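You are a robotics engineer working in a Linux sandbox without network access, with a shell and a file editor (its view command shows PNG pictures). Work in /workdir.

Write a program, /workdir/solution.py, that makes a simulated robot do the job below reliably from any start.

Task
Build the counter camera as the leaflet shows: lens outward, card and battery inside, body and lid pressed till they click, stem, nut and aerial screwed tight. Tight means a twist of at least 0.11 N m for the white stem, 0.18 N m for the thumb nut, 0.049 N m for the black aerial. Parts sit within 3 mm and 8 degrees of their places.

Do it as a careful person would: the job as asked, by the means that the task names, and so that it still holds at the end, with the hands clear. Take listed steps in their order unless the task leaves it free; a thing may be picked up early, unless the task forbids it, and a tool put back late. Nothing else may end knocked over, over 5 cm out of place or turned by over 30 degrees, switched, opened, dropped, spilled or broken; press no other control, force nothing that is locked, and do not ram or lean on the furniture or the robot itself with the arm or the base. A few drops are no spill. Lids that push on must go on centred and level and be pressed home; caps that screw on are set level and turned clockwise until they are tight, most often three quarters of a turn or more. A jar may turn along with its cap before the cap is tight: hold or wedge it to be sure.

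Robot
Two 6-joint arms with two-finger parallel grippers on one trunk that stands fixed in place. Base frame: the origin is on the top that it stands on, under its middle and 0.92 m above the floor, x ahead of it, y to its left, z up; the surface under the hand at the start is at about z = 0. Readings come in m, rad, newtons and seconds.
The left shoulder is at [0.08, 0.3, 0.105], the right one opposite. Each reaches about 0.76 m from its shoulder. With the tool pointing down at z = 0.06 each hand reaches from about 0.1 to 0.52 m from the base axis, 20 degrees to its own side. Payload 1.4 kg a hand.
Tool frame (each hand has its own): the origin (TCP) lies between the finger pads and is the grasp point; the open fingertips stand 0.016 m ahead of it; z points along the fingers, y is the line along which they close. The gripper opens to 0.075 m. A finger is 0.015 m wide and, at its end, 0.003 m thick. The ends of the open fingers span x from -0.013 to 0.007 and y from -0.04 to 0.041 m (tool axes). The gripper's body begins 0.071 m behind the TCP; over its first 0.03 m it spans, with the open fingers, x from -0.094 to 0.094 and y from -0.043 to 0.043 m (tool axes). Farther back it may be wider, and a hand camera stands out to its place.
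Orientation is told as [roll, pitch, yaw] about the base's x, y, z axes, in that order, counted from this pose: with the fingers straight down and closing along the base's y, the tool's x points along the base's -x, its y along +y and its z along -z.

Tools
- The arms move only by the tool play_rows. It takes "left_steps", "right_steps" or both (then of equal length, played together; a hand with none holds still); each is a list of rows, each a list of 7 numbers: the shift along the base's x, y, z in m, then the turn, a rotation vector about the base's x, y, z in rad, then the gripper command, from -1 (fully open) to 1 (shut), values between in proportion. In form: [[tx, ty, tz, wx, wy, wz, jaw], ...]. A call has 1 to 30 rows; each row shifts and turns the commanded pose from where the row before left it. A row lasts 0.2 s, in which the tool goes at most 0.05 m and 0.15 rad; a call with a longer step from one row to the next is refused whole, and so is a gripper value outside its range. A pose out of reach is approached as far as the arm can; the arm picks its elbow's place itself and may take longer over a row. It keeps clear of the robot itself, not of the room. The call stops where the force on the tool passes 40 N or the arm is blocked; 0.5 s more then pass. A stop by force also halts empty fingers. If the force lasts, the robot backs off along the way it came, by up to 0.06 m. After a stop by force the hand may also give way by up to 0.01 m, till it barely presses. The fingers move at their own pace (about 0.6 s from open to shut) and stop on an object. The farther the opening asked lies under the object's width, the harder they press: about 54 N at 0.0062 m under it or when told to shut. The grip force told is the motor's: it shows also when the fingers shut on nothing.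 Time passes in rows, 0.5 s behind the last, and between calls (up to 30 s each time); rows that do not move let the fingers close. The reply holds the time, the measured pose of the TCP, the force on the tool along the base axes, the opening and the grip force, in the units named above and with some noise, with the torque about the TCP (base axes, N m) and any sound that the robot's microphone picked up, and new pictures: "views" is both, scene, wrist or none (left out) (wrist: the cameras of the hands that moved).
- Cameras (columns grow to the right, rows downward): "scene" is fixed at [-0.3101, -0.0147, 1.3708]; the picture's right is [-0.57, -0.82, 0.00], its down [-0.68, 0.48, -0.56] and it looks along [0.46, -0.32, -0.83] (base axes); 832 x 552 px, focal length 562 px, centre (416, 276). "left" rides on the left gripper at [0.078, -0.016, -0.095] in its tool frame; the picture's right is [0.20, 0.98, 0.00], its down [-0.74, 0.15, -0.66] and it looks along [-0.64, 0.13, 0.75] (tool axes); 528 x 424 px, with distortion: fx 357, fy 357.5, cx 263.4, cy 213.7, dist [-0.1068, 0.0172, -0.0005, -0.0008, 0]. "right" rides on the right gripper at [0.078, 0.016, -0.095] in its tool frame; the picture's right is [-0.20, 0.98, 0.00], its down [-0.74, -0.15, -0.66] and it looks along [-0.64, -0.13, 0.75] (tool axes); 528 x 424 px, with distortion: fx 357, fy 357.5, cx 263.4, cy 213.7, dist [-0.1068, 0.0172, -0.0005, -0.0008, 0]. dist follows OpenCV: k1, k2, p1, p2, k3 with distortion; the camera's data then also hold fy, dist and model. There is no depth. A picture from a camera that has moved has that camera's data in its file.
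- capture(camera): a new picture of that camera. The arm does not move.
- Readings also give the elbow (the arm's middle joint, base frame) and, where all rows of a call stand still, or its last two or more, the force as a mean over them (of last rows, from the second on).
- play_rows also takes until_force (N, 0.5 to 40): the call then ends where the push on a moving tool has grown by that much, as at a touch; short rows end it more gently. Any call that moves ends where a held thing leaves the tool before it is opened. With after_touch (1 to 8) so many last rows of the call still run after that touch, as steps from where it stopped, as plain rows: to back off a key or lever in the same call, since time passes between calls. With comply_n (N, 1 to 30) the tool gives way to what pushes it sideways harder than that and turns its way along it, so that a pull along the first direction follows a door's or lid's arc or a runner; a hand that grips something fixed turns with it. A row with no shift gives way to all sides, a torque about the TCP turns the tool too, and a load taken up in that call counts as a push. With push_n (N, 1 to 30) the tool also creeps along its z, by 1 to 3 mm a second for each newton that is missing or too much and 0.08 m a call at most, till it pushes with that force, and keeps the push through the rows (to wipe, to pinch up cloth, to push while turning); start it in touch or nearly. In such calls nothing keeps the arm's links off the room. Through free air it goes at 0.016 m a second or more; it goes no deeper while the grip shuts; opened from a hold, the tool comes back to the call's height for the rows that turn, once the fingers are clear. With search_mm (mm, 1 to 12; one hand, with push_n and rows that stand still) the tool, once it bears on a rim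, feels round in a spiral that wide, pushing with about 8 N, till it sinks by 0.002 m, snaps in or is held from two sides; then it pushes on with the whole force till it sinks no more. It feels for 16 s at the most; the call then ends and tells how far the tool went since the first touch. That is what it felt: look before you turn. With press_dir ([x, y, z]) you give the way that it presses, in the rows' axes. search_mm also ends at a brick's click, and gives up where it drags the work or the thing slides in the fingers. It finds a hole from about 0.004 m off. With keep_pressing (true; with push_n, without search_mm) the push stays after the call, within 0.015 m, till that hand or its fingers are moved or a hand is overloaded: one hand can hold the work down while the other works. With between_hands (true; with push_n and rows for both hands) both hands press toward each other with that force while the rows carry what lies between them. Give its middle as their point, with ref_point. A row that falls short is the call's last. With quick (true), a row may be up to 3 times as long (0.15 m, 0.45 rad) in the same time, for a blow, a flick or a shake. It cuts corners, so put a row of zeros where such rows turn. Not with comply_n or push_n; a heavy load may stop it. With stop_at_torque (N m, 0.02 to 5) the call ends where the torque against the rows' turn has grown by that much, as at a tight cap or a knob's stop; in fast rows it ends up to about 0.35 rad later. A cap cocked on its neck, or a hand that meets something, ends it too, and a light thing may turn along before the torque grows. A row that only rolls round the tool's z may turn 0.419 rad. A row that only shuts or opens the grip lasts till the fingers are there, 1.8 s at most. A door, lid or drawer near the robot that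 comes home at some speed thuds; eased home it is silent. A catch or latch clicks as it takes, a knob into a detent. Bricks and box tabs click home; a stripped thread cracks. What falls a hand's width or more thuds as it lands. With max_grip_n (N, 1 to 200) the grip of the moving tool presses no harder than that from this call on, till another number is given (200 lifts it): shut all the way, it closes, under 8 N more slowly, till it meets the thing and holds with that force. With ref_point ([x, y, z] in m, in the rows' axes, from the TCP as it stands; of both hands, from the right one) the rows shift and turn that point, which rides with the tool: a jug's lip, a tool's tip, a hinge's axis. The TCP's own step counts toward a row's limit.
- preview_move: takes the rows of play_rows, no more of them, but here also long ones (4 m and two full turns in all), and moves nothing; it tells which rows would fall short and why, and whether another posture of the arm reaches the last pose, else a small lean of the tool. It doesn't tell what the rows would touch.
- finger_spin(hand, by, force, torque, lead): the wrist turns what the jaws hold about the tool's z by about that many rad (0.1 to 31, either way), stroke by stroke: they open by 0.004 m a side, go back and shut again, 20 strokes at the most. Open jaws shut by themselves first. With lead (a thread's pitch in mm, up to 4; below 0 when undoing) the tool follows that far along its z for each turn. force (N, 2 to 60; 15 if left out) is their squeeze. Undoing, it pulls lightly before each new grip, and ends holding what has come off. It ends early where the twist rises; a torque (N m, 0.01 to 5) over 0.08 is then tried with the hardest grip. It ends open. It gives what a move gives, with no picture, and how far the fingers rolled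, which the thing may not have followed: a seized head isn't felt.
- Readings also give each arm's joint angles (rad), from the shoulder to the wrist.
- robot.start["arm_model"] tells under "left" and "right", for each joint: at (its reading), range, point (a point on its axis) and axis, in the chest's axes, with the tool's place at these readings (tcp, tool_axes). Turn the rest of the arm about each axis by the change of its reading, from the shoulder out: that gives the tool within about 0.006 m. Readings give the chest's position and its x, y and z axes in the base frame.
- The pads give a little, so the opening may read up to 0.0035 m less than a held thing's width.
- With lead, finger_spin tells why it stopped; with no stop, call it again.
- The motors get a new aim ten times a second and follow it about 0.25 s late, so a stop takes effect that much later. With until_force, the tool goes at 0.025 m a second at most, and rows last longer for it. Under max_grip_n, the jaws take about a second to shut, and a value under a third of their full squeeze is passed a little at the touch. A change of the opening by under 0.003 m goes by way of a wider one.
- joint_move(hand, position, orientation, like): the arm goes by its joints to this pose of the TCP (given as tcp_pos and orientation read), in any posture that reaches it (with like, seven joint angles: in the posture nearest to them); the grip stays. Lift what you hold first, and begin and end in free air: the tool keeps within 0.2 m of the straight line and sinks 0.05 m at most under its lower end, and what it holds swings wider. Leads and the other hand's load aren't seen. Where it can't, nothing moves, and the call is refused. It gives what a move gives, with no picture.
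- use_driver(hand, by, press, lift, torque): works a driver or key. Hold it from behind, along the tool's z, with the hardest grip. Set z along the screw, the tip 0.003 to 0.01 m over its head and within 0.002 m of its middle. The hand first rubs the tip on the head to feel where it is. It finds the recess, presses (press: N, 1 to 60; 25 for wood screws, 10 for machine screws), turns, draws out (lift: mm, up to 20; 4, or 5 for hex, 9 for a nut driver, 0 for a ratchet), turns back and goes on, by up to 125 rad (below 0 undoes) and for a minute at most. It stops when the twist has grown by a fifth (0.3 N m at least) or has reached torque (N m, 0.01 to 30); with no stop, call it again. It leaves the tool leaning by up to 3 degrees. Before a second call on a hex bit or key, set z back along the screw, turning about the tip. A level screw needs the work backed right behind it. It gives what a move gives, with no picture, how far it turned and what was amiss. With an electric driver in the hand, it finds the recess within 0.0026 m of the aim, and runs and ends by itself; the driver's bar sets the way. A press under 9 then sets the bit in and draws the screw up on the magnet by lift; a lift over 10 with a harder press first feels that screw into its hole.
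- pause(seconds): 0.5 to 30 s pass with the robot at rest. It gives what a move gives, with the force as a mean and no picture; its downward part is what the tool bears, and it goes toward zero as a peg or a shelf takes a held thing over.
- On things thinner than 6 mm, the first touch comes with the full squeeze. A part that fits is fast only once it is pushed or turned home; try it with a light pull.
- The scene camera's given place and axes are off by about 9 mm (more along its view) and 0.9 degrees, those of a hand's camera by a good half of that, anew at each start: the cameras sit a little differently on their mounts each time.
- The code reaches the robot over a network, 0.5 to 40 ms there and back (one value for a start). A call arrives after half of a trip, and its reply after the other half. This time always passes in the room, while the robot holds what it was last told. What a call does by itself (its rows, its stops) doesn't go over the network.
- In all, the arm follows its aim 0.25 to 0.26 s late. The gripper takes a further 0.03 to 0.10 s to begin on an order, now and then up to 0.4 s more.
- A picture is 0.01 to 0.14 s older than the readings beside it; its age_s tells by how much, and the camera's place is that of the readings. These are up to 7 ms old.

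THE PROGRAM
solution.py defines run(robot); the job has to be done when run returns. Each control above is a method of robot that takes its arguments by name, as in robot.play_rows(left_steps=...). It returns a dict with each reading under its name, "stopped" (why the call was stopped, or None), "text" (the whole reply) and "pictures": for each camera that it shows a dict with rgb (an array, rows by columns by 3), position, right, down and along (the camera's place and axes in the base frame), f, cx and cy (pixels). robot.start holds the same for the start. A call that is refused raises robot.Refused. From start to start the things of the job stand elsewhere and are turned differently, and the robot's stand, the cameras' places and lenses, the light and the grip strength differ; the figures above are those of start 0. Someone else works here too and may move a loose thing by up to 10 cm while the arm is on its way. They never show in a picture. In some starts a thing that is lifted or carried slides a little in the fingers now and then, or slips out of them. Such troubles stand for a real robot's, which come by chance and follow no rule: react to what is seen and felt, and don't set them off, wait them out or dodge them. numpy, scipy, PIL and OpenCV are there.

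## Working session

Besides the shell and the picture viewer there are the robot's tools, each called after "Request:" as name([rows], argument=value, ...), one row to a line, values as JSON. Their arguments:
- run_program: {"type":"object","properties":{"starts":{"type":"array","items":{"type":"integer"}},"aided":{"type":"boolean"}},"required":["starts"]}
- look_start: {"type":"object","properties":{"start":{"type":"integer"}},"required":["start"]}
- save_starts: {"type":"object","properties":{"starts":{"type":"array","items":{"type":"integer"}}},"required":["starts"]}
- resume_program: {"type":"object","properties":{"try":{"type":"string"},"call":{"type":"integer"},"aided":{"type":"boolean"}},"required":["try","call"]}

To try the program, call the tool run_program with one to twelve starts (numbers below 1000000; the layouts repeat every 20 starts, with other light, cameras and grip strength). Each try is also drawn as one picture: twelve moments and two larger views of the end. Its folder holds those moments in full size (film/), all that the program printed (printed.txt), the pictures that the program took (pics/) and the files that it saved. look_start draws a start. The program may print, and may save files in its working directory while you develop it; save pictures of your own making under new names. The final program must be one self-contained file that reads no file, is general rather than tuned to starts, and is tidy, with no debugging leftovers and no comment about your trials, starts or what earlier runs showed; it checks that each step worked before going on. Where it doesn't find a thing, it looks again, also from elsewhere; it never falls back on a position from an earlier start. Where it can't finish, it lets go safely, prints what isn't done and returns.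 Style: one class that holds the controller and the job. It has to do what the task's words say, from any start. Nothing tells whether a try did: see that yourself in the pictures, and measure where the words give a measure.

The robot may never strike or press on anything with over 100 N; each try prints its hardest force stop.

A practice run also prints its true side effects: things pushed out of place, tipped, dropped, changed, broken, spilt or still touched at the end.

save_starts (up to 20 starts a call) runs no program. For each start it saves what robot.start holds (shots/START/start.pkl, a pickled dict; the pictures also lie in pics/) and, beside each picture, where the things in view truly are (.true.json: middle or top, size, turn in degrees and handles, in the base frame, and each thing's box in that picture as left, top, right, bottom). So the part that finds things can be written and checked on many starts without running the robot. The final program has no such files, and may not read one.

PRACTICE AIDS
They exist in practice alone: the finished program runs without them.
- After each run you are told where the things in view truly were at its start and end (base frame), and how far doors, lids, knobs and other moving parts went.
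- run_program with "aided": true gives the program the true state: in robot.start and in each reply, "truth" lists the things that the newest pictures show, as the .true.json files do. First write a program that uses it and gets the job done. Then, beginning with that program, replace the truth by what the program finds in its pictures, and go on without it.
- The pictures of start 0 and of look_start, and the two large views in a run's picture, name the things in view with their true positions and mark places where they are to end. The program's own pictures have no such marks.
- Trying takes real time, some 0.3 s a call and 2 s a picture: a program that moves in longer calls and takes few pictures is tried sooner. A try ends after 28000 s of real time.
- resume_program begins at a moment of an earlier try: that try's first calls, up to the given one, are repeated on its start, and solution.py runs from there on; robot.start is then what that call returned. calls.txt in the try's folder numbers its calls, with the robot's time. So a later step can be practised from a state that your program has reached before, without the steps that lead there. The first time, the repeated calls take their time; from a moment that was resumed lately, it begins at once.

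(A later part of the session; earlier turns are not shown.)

Request:
run_program(starts=[200,206,207,213,214])

```text
start 200: the program ran to its end; ended at 1070 s after 684 calls; force stops 0; side effects: none; picture: runs/032_start200/film.png
truly, at the start (base frame, m): round black foot middle [0.399, 0.032, 0.017], turned -63.0 degrees; grey arm middle [0.355, 0.307, 0.007], turned -98.0 degrees; red memory card middle [0.264, -0.184, 0.024], turned -98.0 degrees; orange battery middle [0.255, 0.074, 0.029], turned 33.0 degrees; white stem middle [0.438, 0.224, 0.059], turned -90.0 degrees; thumb nut middle [0.221, -0.046, 0.008], turned 156.0 degrees; white camera body middle [0.414, -0.125, 0.036], turned -98.0 degrees; grey lid middle [0.141, -0.076, 0.012], turned 108.0 degrees; black aerial middle [0.438, 0.164, 0.052], turned -90.0 degrees; blue parts board middle [0.353, 0.195, 0.01], turned -90.0 degrees; blue parts block middle [0.289, -0.188, 0.01], turned -98.0 degrees; green tray middle [0.527, -0.387, 0.008], turned -90.0 degrees; small green bag middle [0.298, -0.47, 0.049], its own corners [[0.194, -0.388, 0.049], [0.184, -0.538, 0.049], [0.384, -0.551, 0.048], [0.394, -0.401, 0.048]], 100% lying open; small red bag middle [0.296, -0.467, 0.045], its own corners [[0.187, -0.392, 0.044], [0.186, -0.542, 0.045], [0.386, -0.542, 0.044], [0.387, -0.392, 0.044]], 100% lying open; small red bag middle [0.297, -0.469, 0.041], its own corners [[0.187, -0.394, 0.041], [0.188, -0.544, 0.041], [0.388, -0.544, 0.04], [0.387, -0.394, 0.04]], 100% lying open; small blue bag middle [0.294, -0.468, 0.037], its own corners [[0.185, -0.394, 0.037], [0.185, -0.544, 0.036], [0.385, -0.543, 0.036], [0.385, -0.393, 0.036]], 100% lying open
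truly, at the end (base frame, m): round black foot middle [0.399, 0.032, 0.017], turned -64.0 degrees; grey arm middle [0.364, 0.058, 0.104], turned -126.0 degrees; white stem middle [0.399, 0.032, 0.073], turned -63.0 degrees; thumb nut middle [0.399, 0.032, 0.119], turned 157.0 degrees; white camera body middle [0.338, 0.077, 0.139], turned -125.0 degrees; grey lid middle [0.331, 0.082, 0.178], turned -125.0 degrees; black aerial middle [0.362, 0.06, 0.209], turned -38.0 degrees; small green bag middle [0.298, -0.47, 0.049], its own corners [[0.194, -0.388, 0.049], [0.184, -0.538, 0.049], [0.384, -0.551, 0.048], [0.394, -0.401, 0.048]], 100% lying open; small red bag middle [0.296, -0.467, 0.045], its own corners [[0.187, -0.392, 0.044], [0.186, -0.542, 0.045], [0.386, -0.542, 0.044], [0.387, -0.392, 0.044]], 100% lying open; small red bag middle [0.294, -0.481, 0.051], its own corners [[0.19, -0.398, 0.051], [0.179, -0.547, 0.051], [0.379, -0.562, 0.05], [0.389, -0.412, 0.051]], 100% lying open; small blue bag middle [0.296, -0.48, 0.047], its own corners [[0.19, -0.4, 0.047], [0.183, -0.55, 0.047], [0.383, -0.559, 0.046], [0.39, -0.409, 0.046]], 100% lying open; small red bag middle [0.297, -0.469, 0.041], its own corners [[0.187, -0.394, 0.041], [0.188, -0.544, 0.041], [0.388, -0.544, 0.04], [0.387, -0.394, 0.04]], 100% lying open; small blue bag middle [0.294, -0.468, 0.037], its own corners [[0.185, -0.394, 0.037], [0.185, -0.544, 0.036], [0.385, -0.543, 0.036], [0.385, -0.393, 0.036]], 100% lying open; small green bag middle [0.296, -0.48, 0.043], its own corners [[0.18, -0.415, 0.043], [0.193, -0.564, 0.042], [0.392, -0.548, 0.042], [0.38, -0.398, 0.042]], 100% lying open; small red bag middle [0.293, -0.465, 0.033], its own corners [[0.178, -0.399, 0.032], [0.189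, -0.548, 0.032], [0.389, -0.533, 0.032], [0.377, -0.384, 0.032]], 100% lying open; small blue bag middle [0.294, -0.481, 0.039], its own corners [[0.189, -0.399, 0.039], [0.18, -0.549, 0.038], [0.379, -0.562, 0.038], [0.389, -0.412, 0.038]], 100% lying open
truly, parts that move: stationery drawer slides from 0 (shut) to 250 (open) mm: 0 at the start, 0 to 0 on the way, 0 at the end
The camera is built.

start 206: the program ran to its end; ended at 1271 s after 839 calls; force stops 0; side effects: none; picture: runs/032_start206/film.png
truly, at the start (base frame, m): round black foot middle [0.377, -0.007, 0.017], turned -113.0 degrees; grey arm middle [0.228, 0.314, 0.016], turned -157.0 degrees; orange battery middle [0.205, -0.036, 0.029], turned 166.0 degrees; white stem middle [0.411, 0.275, 0.059], turned -82.0 degrees; thumb nut middle [0.248, 0.076, 0.008], turned 178.0 degrees; white camera body middle [0.425, -0.207, 0.036], turned 38.0 degrees; grey lid middle [0.19, -0.287, 0.012], turned -179.0 degrees; black aerial middle [0.419, 0.216, 0.052], turned -82.0 degrees; blue parts board middle [0.331, 0.234, 0.01], turned -82.0 degrees; blue parts block middle [0.293, -0.178, 0.01], turned -115.0 degrees; green tray middle [0.527, -0.387, 0.008], turned -90.0 degrees; small green bag middle [0.298, -0.47, 0.049], its own corners [[0.194, -0.388, 0.049], [0.184, -0.538, 0.049], [0.384, -0.551, 0.048], [0.394, -0.401, 0.048]], 100% lying open; small red bag middle [0.296, -0.467, 0.045], its own corners [[0.187, -0.392, 0.044], [0.186, -0.542, 0.045], [0.386, -0.542, 0.044], [0.387, -0.392, 0.044]], 100% lying open; small red bag middle [0.297, -0.469, 0.041], its own corners [[0.187, -0.394, 0.041], [0.188, -0.544, 0.041], [0.388, -0.544, 0.04],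 [0.387, -0.394, 0.04]], 100% lying open; small blue bag middle [0.294, -0.468, 0.037], its own corners [[0.185, -0.394, 0.037], [0.185, -0.544, 0.036], [0.385, -0.543, 0.036], [0.385, -0.393, 0.036]], 100% lying open; small red bag middle [0.293, -0.465, 0.033], its own corners [[0.178, -0.399, 0.032], [0.189, -0.548, 0.032], [0.389, -0.533, 0.032], [0.377, -0.384, 0.032]], 100% lying open
truly, at the end (base frame, m): round black foot middle [0.377, -0.007, 0.017], turned -113.0 degrees; grey arm middle [0.341, 0.017, 0.104], turned -125.0 degrees; thumb nut middle [0.377, -0.007, 0.119], turned -145.0 degrees; white camera body middle [0.315, 0.036, 0.139], turned -124.0 degrees; grey lid middle [0.307, 0.041, 0.178], turned 56.0 degrees; black aerial middle [0.339, 0.019, 0.209], turned -53.0 degrees; small green bag middle [0.298, -0.47, 0.049], its own corners [[0.194, -0.388, 0.049], [0.184, -0.538, 0.049], [0.384, -0.551, 0.048], [0.394, -0.401, 0.048]], 100% lying open; small red bag middle [0.296, -0.467, 0.045], its own corners [[0.187, -0.392, 0.044], [0.186, -0.542, 0.045], [0.386, -0.542, 0.044], [0.387, -0.392, 0.044]], 100% lying open; small red bag middle [0.294, -0.481, 0.051], its own corners [[0.19, -0.398, 0.051], [0.179, -0.547, 0.051], [0.379, -0.562, 0.05], [0.389, -0.412, 0.051]], 100% lying open; small green bag middle [0.296, -0.48, 0.043], its own corners [[0.18, -0.415, 0.043], [0.193, -0.564, 0.042], [0.392, -0.548, 0.042], [0.38, -0.398, 0.042]], 100% lying open; small red bag middle [0.293, -0.465, 0.033], its own corners [[0.178, -0.399, 0.032], [0.189, -0.548, 0.032], [0.389, -0.533, 0.032], [0.377, -0.384, 0.032]], 100% lying open; blue parts board middle [0.331, 0.234, 0.01], turned -82.0 degrees; blue parts block middle [0.292, -0.178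, 0.01], turned -115.0 degrees; green tray middle [0.527, -0.387, 0.008], turned -90.0 degrees; blue tray middle [0.527, -0.574, 0.008], turned -90.0 degrees; stationery drawer middle [0.042, -0.365, -0.092], slid to 0.0 (shut 0.0, open 0.25)
truly, parts that move: spares drawer slides from 0 (shut) to 250 (open) mm: 0 at the start, 0 to 0 on the way, 0 at the end; stationery drawer slides from 0 (shut) to 250 (open) mm: 0 at the start, 0 to 0 on the way, 0 at the end
The camera is built.

start 207: the program ran to its end; ended at 1165 s after 825 calls; force stops 0; side effects: none; picture: runs/032_start207/film.png
truly, at the start (base frame, m): round black foot middle [0.317, 0.051, 0.017], turned -68.0 degrees; grey arm middle [0.288, 0.228, 0.015], turned -100.0 degrees; red memory card middle [0.264, -0.103, 0.024], turned -117.0 degrees; orange battery middle [0.179, 0.035, 0.029], turned -133.0 degrees; white stem middle [0.419, 0.274, 0.059], turned -113.0 degrees; thumb nut middle [0.519, 0.283, 0.008], turned 104.0 degrees; white camera body middle [0.475, -0.042, 0.036], turned 5.0 degrees; grey lid middle [0.469, 0.123, 0.012], turned -83.0 degrees; black aerial middle [0.396, 0.218, 0.052], turned -113.0 degrees; blue parts board middle [0.329, 0.279, 0.01], turned -113.0 degrees; small green bag middle [0.298, -0.42, 0.049], its own corners [[0.194, -0.338, 0.049], [0.184, -0.488, 0.049], [0.384, -0.501, 0.048], [0.394, -0.351, 0.048]], 100% lying open; small red bag middle [0.296, -0.417, 0.045], its own corners [[0.187, -0.342, 0.044], [0.186, -0.492, 0.045], [0.386, -0.492, 0.044], [0.387, -0.342, 0.044]], 100% lying open; green tray middle [0.527, -0.337, 0.008], turned -90.0 degrees; small red bag middle [0.297, -0.419, 0.041], its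 own corners [[0.187, -0.344, 0.041], [0.188, -0.494, 0.041], [0.388, -0.494, 0.04], [0.387, -0.344, 0.04]], 100% lying open; small blue bag middle [0.294, -0.418, 0.037], its own corners [[0.185, -0.344, 0.037], [0.185, -0.494, 0.036], [0.385, -0.493, 0.036], [0.385, -0.343, 0.036]], 100% lying open; small red bag middle [0.293, -0.415, 0.033], its own corners [[0.178, -0.349, 0.032], [0.189, -0.498, 0.032], [0.389, -0.483, 0.032], [0.377, -0.334, 0.032]], 100% lying open
truly, at the end (base frame, m): round black foot middle [0.317, 0.052, 0.017], turned -68.0 degrees; grey arm middle [0.328, 0.009, 0.104], turned 14.0 degrees; white stem middle [0.317, 0.052, 0.073], turned -107.0 degrees; thumb nut middle [0.317, 0.052, 0.119], turned -22.0 degrees; white camera body middle [0.336, -0.022, 0.139], turned 15.0 degrees; grey lid middle [0.338, -0.031, 0.178], turned -165.0 degrees; black aerial middle [0.328, 0.006, 0.209], turned -87.0 degrees; small green bag middle [0.298, -0.42, 0.049], its own corners [[0.194, -0.338, 0.049], [0.184, -0.488, 0.049], [0.384, -0.501, 0.048], [0.394, -0.351, 0.048]], 100% lying open; small red bag middle [0.294, -0.431, 0.051], its own corners [[0.19, -0.348, 0.051], [0.179, -0.497, 0.051], [0.379, -0.512, 0.05], [0.389, -0.362, 0.051]], 100% lying open; small red bag middle [0.296, -0.417, 0.045], its own corners [[0.187, -0.342, 0.044], [0.186, -0.492, 0.045], [0.386, -0.492, 0.044], [0.387, -0.342, 0.044]], 100% lying open; small red bag middle [0.297, -0.419, 0.041], its own corners [[0.187, -0.344, 0.041], [0.188, -0.494, 0.041], [0.388, -0.494, 0.04], [0.387, -0.344, 0.04]], 100% lying open; small green bag middle [0.296, -0.43, 0.043], its own corners [[0.18, -0.365, 0.043], [0.193, -0.514, 0.042], [0.392, -0.498, 0.042],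 [0.38, -0.348, 0.042]], 100% lying open; small blue bag middle [0.294, -0.418, 0.037], its own corners [[0.185, -0.344, 0.037], [0.185, -0.494, 0.036], [0.385, -0.493, 0.036], [0.385, -0.343, 0.036]], 100% lying open; small red bag middle [0.293, -0.415, 0.033], its own corners [[0.178, -0.349, 0.032], [0.189, -0.498, 0.032], [0.389, -0.483, 0.032], [0.377, -0.334, 0.032]], 100% lying open; flat brown box middle [0.286, -0.424, 0.015], turned -90.0 degrees; blue parts board middle [0.33, 0.279, 0.01], turned -113.0 degrees
truly, parts that move: spares drawer slides from 0 (shut) to 250 (open) mm: 0 at the start, 0 to 0 on the way, 0 at the end; stationery drawer slides from 0 (shut) to 250 (open) mm: 0 at the start, 0 to 0 on the way, 0 at the end
Setback: the fingers missed the nut
The camera is built.

start 213: the program ran to its end; ended at 1139 s after 766 calls; force stops 0; side effects: none; picture: runs/032_start213/film.png
truly, at the start (base frame, m): round black foot middle [0.17, 0.008, 0.017], turned 101.0 degrees; grey arm middle [0.438, 0.078, 0.007], turned 38.0 degrees; red memory card middle [0.285, -0.137, 0.024], turned -112.0 degrees; orange battery middle [0.301, 0.082, 0.029], turned -136.0 degrees; white stem middle [0.444, 0.271, 0.059], turned -108.0 degrees; thumb nut middle [0.525, 0.227, 0.008], turned 167.0 degrees; white camera body middle [0.458, -0.073, 0.036], turned -27.0 degrees; grey lid middle [0.209, -0.24, 0.012], turned 81.0 degrees; black aerial middle [0.426, 0.214, 0.052], turned -108.0 degrees; blue parts board middle [0.354, 0.268, 0.01], turned -108.0 degrees; small green bag middle [0.298, -0.42, 0.049], its own corners [[0.194, -0.338, 0.049], [0.184, -0.488, 0.049], [0.384, -0.501, 0.048], [0.394, -0.351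, 0.048]], 100% lying open; small red bag middle [0.296, -0.417, 0.045], its own corners [[0.187, -0.342, 0.044], [0.186, -0.492, 0.045], [0.386, -0.492, 0.044], [0.387, -0.342, 0.044]], 100% lying open; green tray middle [0.527, -0.337, 0.008], turned -90.0 degrees; small blue bag middle [0.294, -0.418, 0.037], its own corners [[0.185, -0.344, 0.037], [0.185, -0.494, 0.036], [0.385, -0.493, 0.036], [0.385, -0.343, 0.036]], 100% lying open; small red bag middle [0.293, -0.415, 0.033], its own corners [[0.178, -0.349, 0.032], [0.189, -0.498, 0.032], [0.389, -0.483, 0.032], [0.377, -0.334, 0.032]], 100% lying open; small red bag middle [0.294, -0.431, 0.051], its own corners [[0.19, -0.348, 0.051], [0.179, -0.497, 0.051], [0.379, -0.512, 0.05], [0.389, -0.362, 0.051]], 100% lying open
truly, at the end (base frame, m): round black foot middle [0.17, 0.008, 0.017], turned 101.0 degrees; grey arm middle [0.197, -0.026, 0.104], turned 38.0 degrees; white stem middle [0.17, 0.008, 0.073], turned -131.0 degrees; thumb nut middle [0.17, 0.008, 0.119], turned 24.0 degrees; white camera body middle [0.217, -0.051, 0.139], turned 39.0 degrees; grey lid middle [0.222, -0.058, 0.177], turned 39.0 degrees; black aerial middle [0.199, -0.029, 0.209], turned -109.0 degrees; small green bag middle [0.298, -0.42, 0.049], its own corners [[0.194, -0.338, 0.049], [0.184, -0.488, 0.049], [0.384, -0.501, 0.048], [0.394, -0.351, 0.048]], 100% lying open; small red bag middle [0.294, -0.431, 0.051], its own corners [[0.19, -0.348, 0.051], [0.179, -0.497, 0.051], [0.379, -0.512, 0.05], [0.389, -0.362, 0.051]], 100% lying open; small red bag middle [0.296, -0.417, 0.045], its own corners [[0.187, -0.342, 0.044], [0.186, -0.492, 0.045], [0.386, -0.492, 0.044], [0.387, -0.342, 0.044]], 100% lying open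; small red bag middle [0.297, -0.419, 0.041], its own corners [[0.187, -0.344, 0.041], [0.188, -0.494, 0.041], [0.388, -0.494, 0.04], [0.387, -0.344, 0.04]], 100% lying open; small green bag middle [0.296, -0.43, 0.043], its own corners [[0.18, -0.365, 0.043], [0.193, -0.514, 0.042], [0.392, -0.498, 0.042], [0.38, -0.348, 0.042]], 100% lying open; small blue bag middle [0.294, -0.418, 0.037], its own corners [[0.185, -0.344, 0.037], [0.185, -0.494, 0.036], [0.385, -0.493, 0.036], [0.385, -0.343, 0.036]], 100% lying open; small blue bag middle [0.294, -0.431, 0.039], its own corners [[0.189, -0.349, 0.039], [0.18, -0.499, 0.038], [0.379, -0.512, 0.038], [0.389, -0.362, 0.038]], 100% lying open; small red bag middle [0.293, -0.415, 0.033], its own corners [[0.178, -0.349, 0.032], [0.189, -0.498, 0.032], [0.389, -0.483, 0.032], [0.377, -0.334, 0.032]], 100% lying open; small green bag middle [0.292, -0.428, 0.035], its own corners [[0.177, -0.361, 0.034], [0.189, -0.511, 0.034], [0.389, -0.495, 0.034], [0.377, -0.346, 0.034]], 100% lying open
truly, parts that move: spares drawer slides from 0 (shut) to 250 (open) mm: 0 at the start, 0 to 0 on the way, 0 at the end; stationery drawer slides from 0 (shut) to 250 (open) mm: 0 at the start, 0 to 0 on the way, 0 at the end
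Setback: the right arm found no free way
The camera is built.

start 214: the program ran to its end; ended at 1208 s after 770 calls; force stops 0; side effects: none; picture: runs/032_start214/film.png
truly, at the start (base frame, m): round black foot middle [0.344, 0.077, 0.017], turned -92.0 degrees; grey arm middle [0.244, 0.233, 0.016], turned 128.0 degrees; red memory card middle [0.131, -0.017, 0.024], turned -90.0 degrees; orange battery middle [0.437, -0.142, 0.029], turned 135.0 degrees; white stem middle [0.437, 0.334, 0.059], turned -77.0 degrees; thumb nut middle [0.352, 0.313, 0.016], turned 103.0 degrees; white camera body middle [0.469, -0.059, 0.036], turned -159.0 degrees; grey lid middle [0.231, 0.074, 0.012], turned -170.0 degrees; black aerial middle [0.45, 0.276, 0.052], turned -77.0 degrees; blue parts board middle [0.361, 0.286, 0.01], turned -77.0 degrees; small green bag middle [0.298, -0.42, 0.049], its own corners [[0.194, -0.338, 0.049], [0.184, -0.488, 0.049], [0.384, -0.501, 0.048], [0.394, -0.351, 0.048]], 100% lying open; small red bag middle [0.296, -0.417, 0.045], its own corners [[0.187, -0.342, 0.044], [0.186, -0.492, 0.045], [0.386, -0.492, 0.044], [0.387, -0.342, 0.044]], 100% lying open; green tray middle [0.527, -0.337, 0.008], turned -90.0 degrees; small blue bag middle [0.294, -0.418, 0.037], its own corners [[0.185, -0.344, 0.037], [0.185, -0.494, 0.036], [0.385, -0.493, 0.036], [0.385, -0.343, 0.036]], 100% lying open; small red bag middle [0.293, -0.415, 0.033], its own corners [[0.178, -0.349, 0.032], [0.189, -0.498, 0.032], [0.389, -0.483, 0.032], [0.377, -0.334, 0.032]], 100% lying open; small red bag middle [0.294, -0.431, 0.051], its own corners [[0.19, -0.348, 0.051], [0.179, -0.497, 0.051], [0.379, -0.512, 0.05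], [0.389, -0.362, 0.051]], 100% lying open
truly, at the end (base frame, m): round black foot middle [0.344, 0.077, 0.017], turned -92.0 degrees; grey arm middle [0.327, 0.117, 0.104], turned -157.0 degrees; white stem middle [0.344, 0.077, 0.073], turned -64.0 degrees; thumb nut middle [0.344, 0.077, 0.119], turned -1.0 degrees; white camera body middle [0.314, 0.147, 0.139], turned -156.0 degrees; grey lid middle [0.31, 0.155, 0.177], turned -156.0 degrees; black aerial middle [0.326, 0.12, 0.209], turned -45.0 degrees; small green bag middle [0.298, -0.42, 0.049], its own corners [[0.194, -0.338, 0.049], [0.184, -0.488, 0.049], [0.384, -0.501, 0.048], [0.394, -0.351, 0.048]], 100% lying open; small red bag middle [0.294, -0.431, 0.051], its own corners [[0.19, -0.348, 0.051], [0.179, -0.497, 0.051], [0.379, -0.512, 0.05], [0.389, -0.362, 0.051]], 100% lying open; small red bag middle [0.296, -0.417, 0.045], its own corners [[0.187, -0.342, 0.044], [0.186, -0.492, 0.045], [0.386, -0.492, 0.044], [0.387, -0.342, 0.044]], 100% lying open; small green bag middle [0.296, -0.43, 0.043], its own corners [[0.18, -0.365, 0.043], [0.193, -0.514, 0.042], [0.392, -0.498, 0.042], [0.38, -0.348, 0.042]], 100% lying open; small blue bag middle [0.294, -0.418, 0.037], its own corners [[0.185, -0.344, 0.037], [0.185, -0.494, 0.036], [0.385, -0.493, 0.036], [0.385, -0.343, 0.036]], 100% lying open; small red bag middle [0.293, -0.415, 0.033], its own corners [[0.178, -0.349, 0.032], [0.189, -0.498, 0.032], [0.389, -0.483, 0.032], [0.377, -0.334, 0.032]], 100% lying open; blue parts board middle [0.361, 0.286, 0.01], turned -77.0 degrees; green tray middle [0.527, -0.337, 0.008], turned -90.0 degrees; blue tray middle [0.527, -0.524, 0.008], turned -90.0 degrees
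truly, parts that move: spares drawer slides from 0 (shut) to 250 (open) mm: 0 at the start, 0 to 0 on the way, 0 at the end; stationery drawer slides from 0 (shut) to 250 (open) mm: 0 at the start, 0 to 0 on the way, 0 at the end
The camera is built.
```

```bash
cd /workdir; for d in runs/0[12][0-9]_start* runs/03[01]_start*; do s=${d##*start}; [ -f $d/log.txt ] && grep -h "^DONE stem\|^FINAL" $d/log.txt | grep stem-foot | sed 's/.*\(foot -*[0-9]* stem-foot.*\)/\1/' | tr '\n' '|' | sed "s/^/$((s%20)) $(basename $d) /"; echo; done | grep . | sort -n | cut -c1-150; ls runs/032_start200 runs/032_start200/film; cat runs/032_start200/printed.txt
```

```text
0 021_start40 foot -63 stem-foot -68|foot -64 stem-foot -67 arm-stem 4 nut-stem -78 aerial-body 91|
0 031_start60 foot -63 stem-foot -7|
1 021_start41 foot -90 stem-foot -52|
1 026_start61 foot -90 stem-foot 14|
1 028_start81 foot -90 stem-foot -74|
1 031_start101 foot -90 stem-foot -4|foot -90 stem-foot -3 arm-stem -14 nut-stem 40 aerial-body 53|
2 021_start42 foot 89 stem-foot -154|foot 89 stem-foot -107 arm-stem 63 nut-stem 61 aerial-body -53|
2 026_start62 foot 89 stem-foot 127|foot 89 stem-foot 122 arm-stem 137 nut-stem 144 aerial-body -120|
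3 021_start43 foot 90 stem-foot 134|foot 90 stem-foot 133 arm-stem -92 nut-stem -49 aerial-body -164|
3 031_start63 foot 91 stem-foot 89|foot 91 stem-foot 90 arm-stem -49 nut-stem -98 aerial-body 119|
4 026_start44 foot 10 stem-foot -160|foot 9 stem-foot -158 arm-stem 68 nut-stem -70 aerial-body 19|
5 026_start45 foot -76 stem-foot -16|
5 028_start65 foot -75 stem-foot -19|foot -76 stem-foot -18 arm-stem -12 nut-stem -140 aerial-body 45|
6 026_start46 foot -113 stem-foot -41|foot -113 stem-foot -37 arm-stem 32 nut-stem -55 aerial-body 70|
7 026_start47 foot -68 stem-foot -90|foot -68 stem-foot -90 arm-stem 154 nut-stem 132 aerial-body -76|
8 019_start28 foot -160 stem-foot 33|
8 026_start48 foot -160 stem-foot 68|foot -160 stem-foot 71 arm-stem 119 nut-stem -180 aerial-body 137|
9 019_start29 foot 30 stem-foot 115|foot 30 stem-foot 110 arm-stem -26 nut-stem 175 aerial-body -169|
9 028_start49 foot 30 stem-foot -162|foot 30 stem-foot -163 arm-stem -97 nut-stem 4 aerial-body 52|
10 019_start30 foot -89 stem-foot 16|
10 028_start50 foot -89 stem-foot 8|foot -89 stem-foot 7 arm-stem -103 nut-stem 115 aerial-body 140|
11 019_start31 foot 66 stem-foot 160|
11 028_start51 foot 66 stem-foot -134|foot 66 stem-foot -135 arm-stem -12 nut-stem 120 aerial-body 21|
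12 019_start32 foot -70 stem-foot -15|foot -71 stem-foot -18 arm-stem -73 nut-stem -47 aerial-body 104|
12 028_start52 foot -70 stem-foot -83|
12 031_start72 foot -70 stem-foot 2|foot -70 stem-foot -1 arm-stem 108 nut-stem -90 aerial-body -88|
13 028_start53 foot 101 stem-foot 122|
14 019_start34 foot -92 stem-foot -1|
14 028_start54 foot -92 stem-foot 17|foot -92 stem-foot 17 arm-stem -73 nut-stem 121 aerial-body -2|
15 019_start35 foot 177 stem-foot 18|foot 176 stem-foot 15 arm-stem -91 nut-stem -83 aerial-body -168|
15 031_start55 foot 177 stem-foot 27|foot 177 stem-foot 28 arm-stem -83 nut-stem -16 aerial-body 160|
16 026_start56 foot -92 stem-foot 38|foot -93 stem-foot 38 arm-stem 17 nut-stem 160 aerial-body -8|
17 021_start37 foot 27 stem-foot -143|foot 27 stem-foot -143 arm-stem -86 nut-stem -35 aerial-body 117|
17 031_start57 foot 27 stem-foot -144|foot 27 stem-foot -139 arm-stem -82 nut-stem -57 aerial-body 120|
18 021_start38 foot -101 stem-foot 19|foot -101 stem-foot 18 arm-stem 122 nut-stem 106 aerial-body -89|
18 031_start58 foot -101 stem-foot 16|foot -101 stem-foot 15 arm-stem 122 nut-stem 110 aerial-body -122|
19 021_start39 foot 78 stem-foot 137|foot 78 stem-foot 138 arm-stem 21 nut-stem 173 aerial-body -74|
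19 031_start59 foot 78 stem-foot -147|foot 78 stem-foot -146 arm-stem -146 nut-stem 26 aerial-body 171|
runs/032_start200:
calls.txt
film
film.png
pics
printed.txt
solution.py

runs/032_start200/film:
00_0s.png
01_41s.png
02_82s.png
03_127s.png
04_182s.png
05_260s.png
06_335s.png
07_466s.png
08_642s.png
09_800s.png
10_935s.png
11_1070s.png
The camera is built.
```

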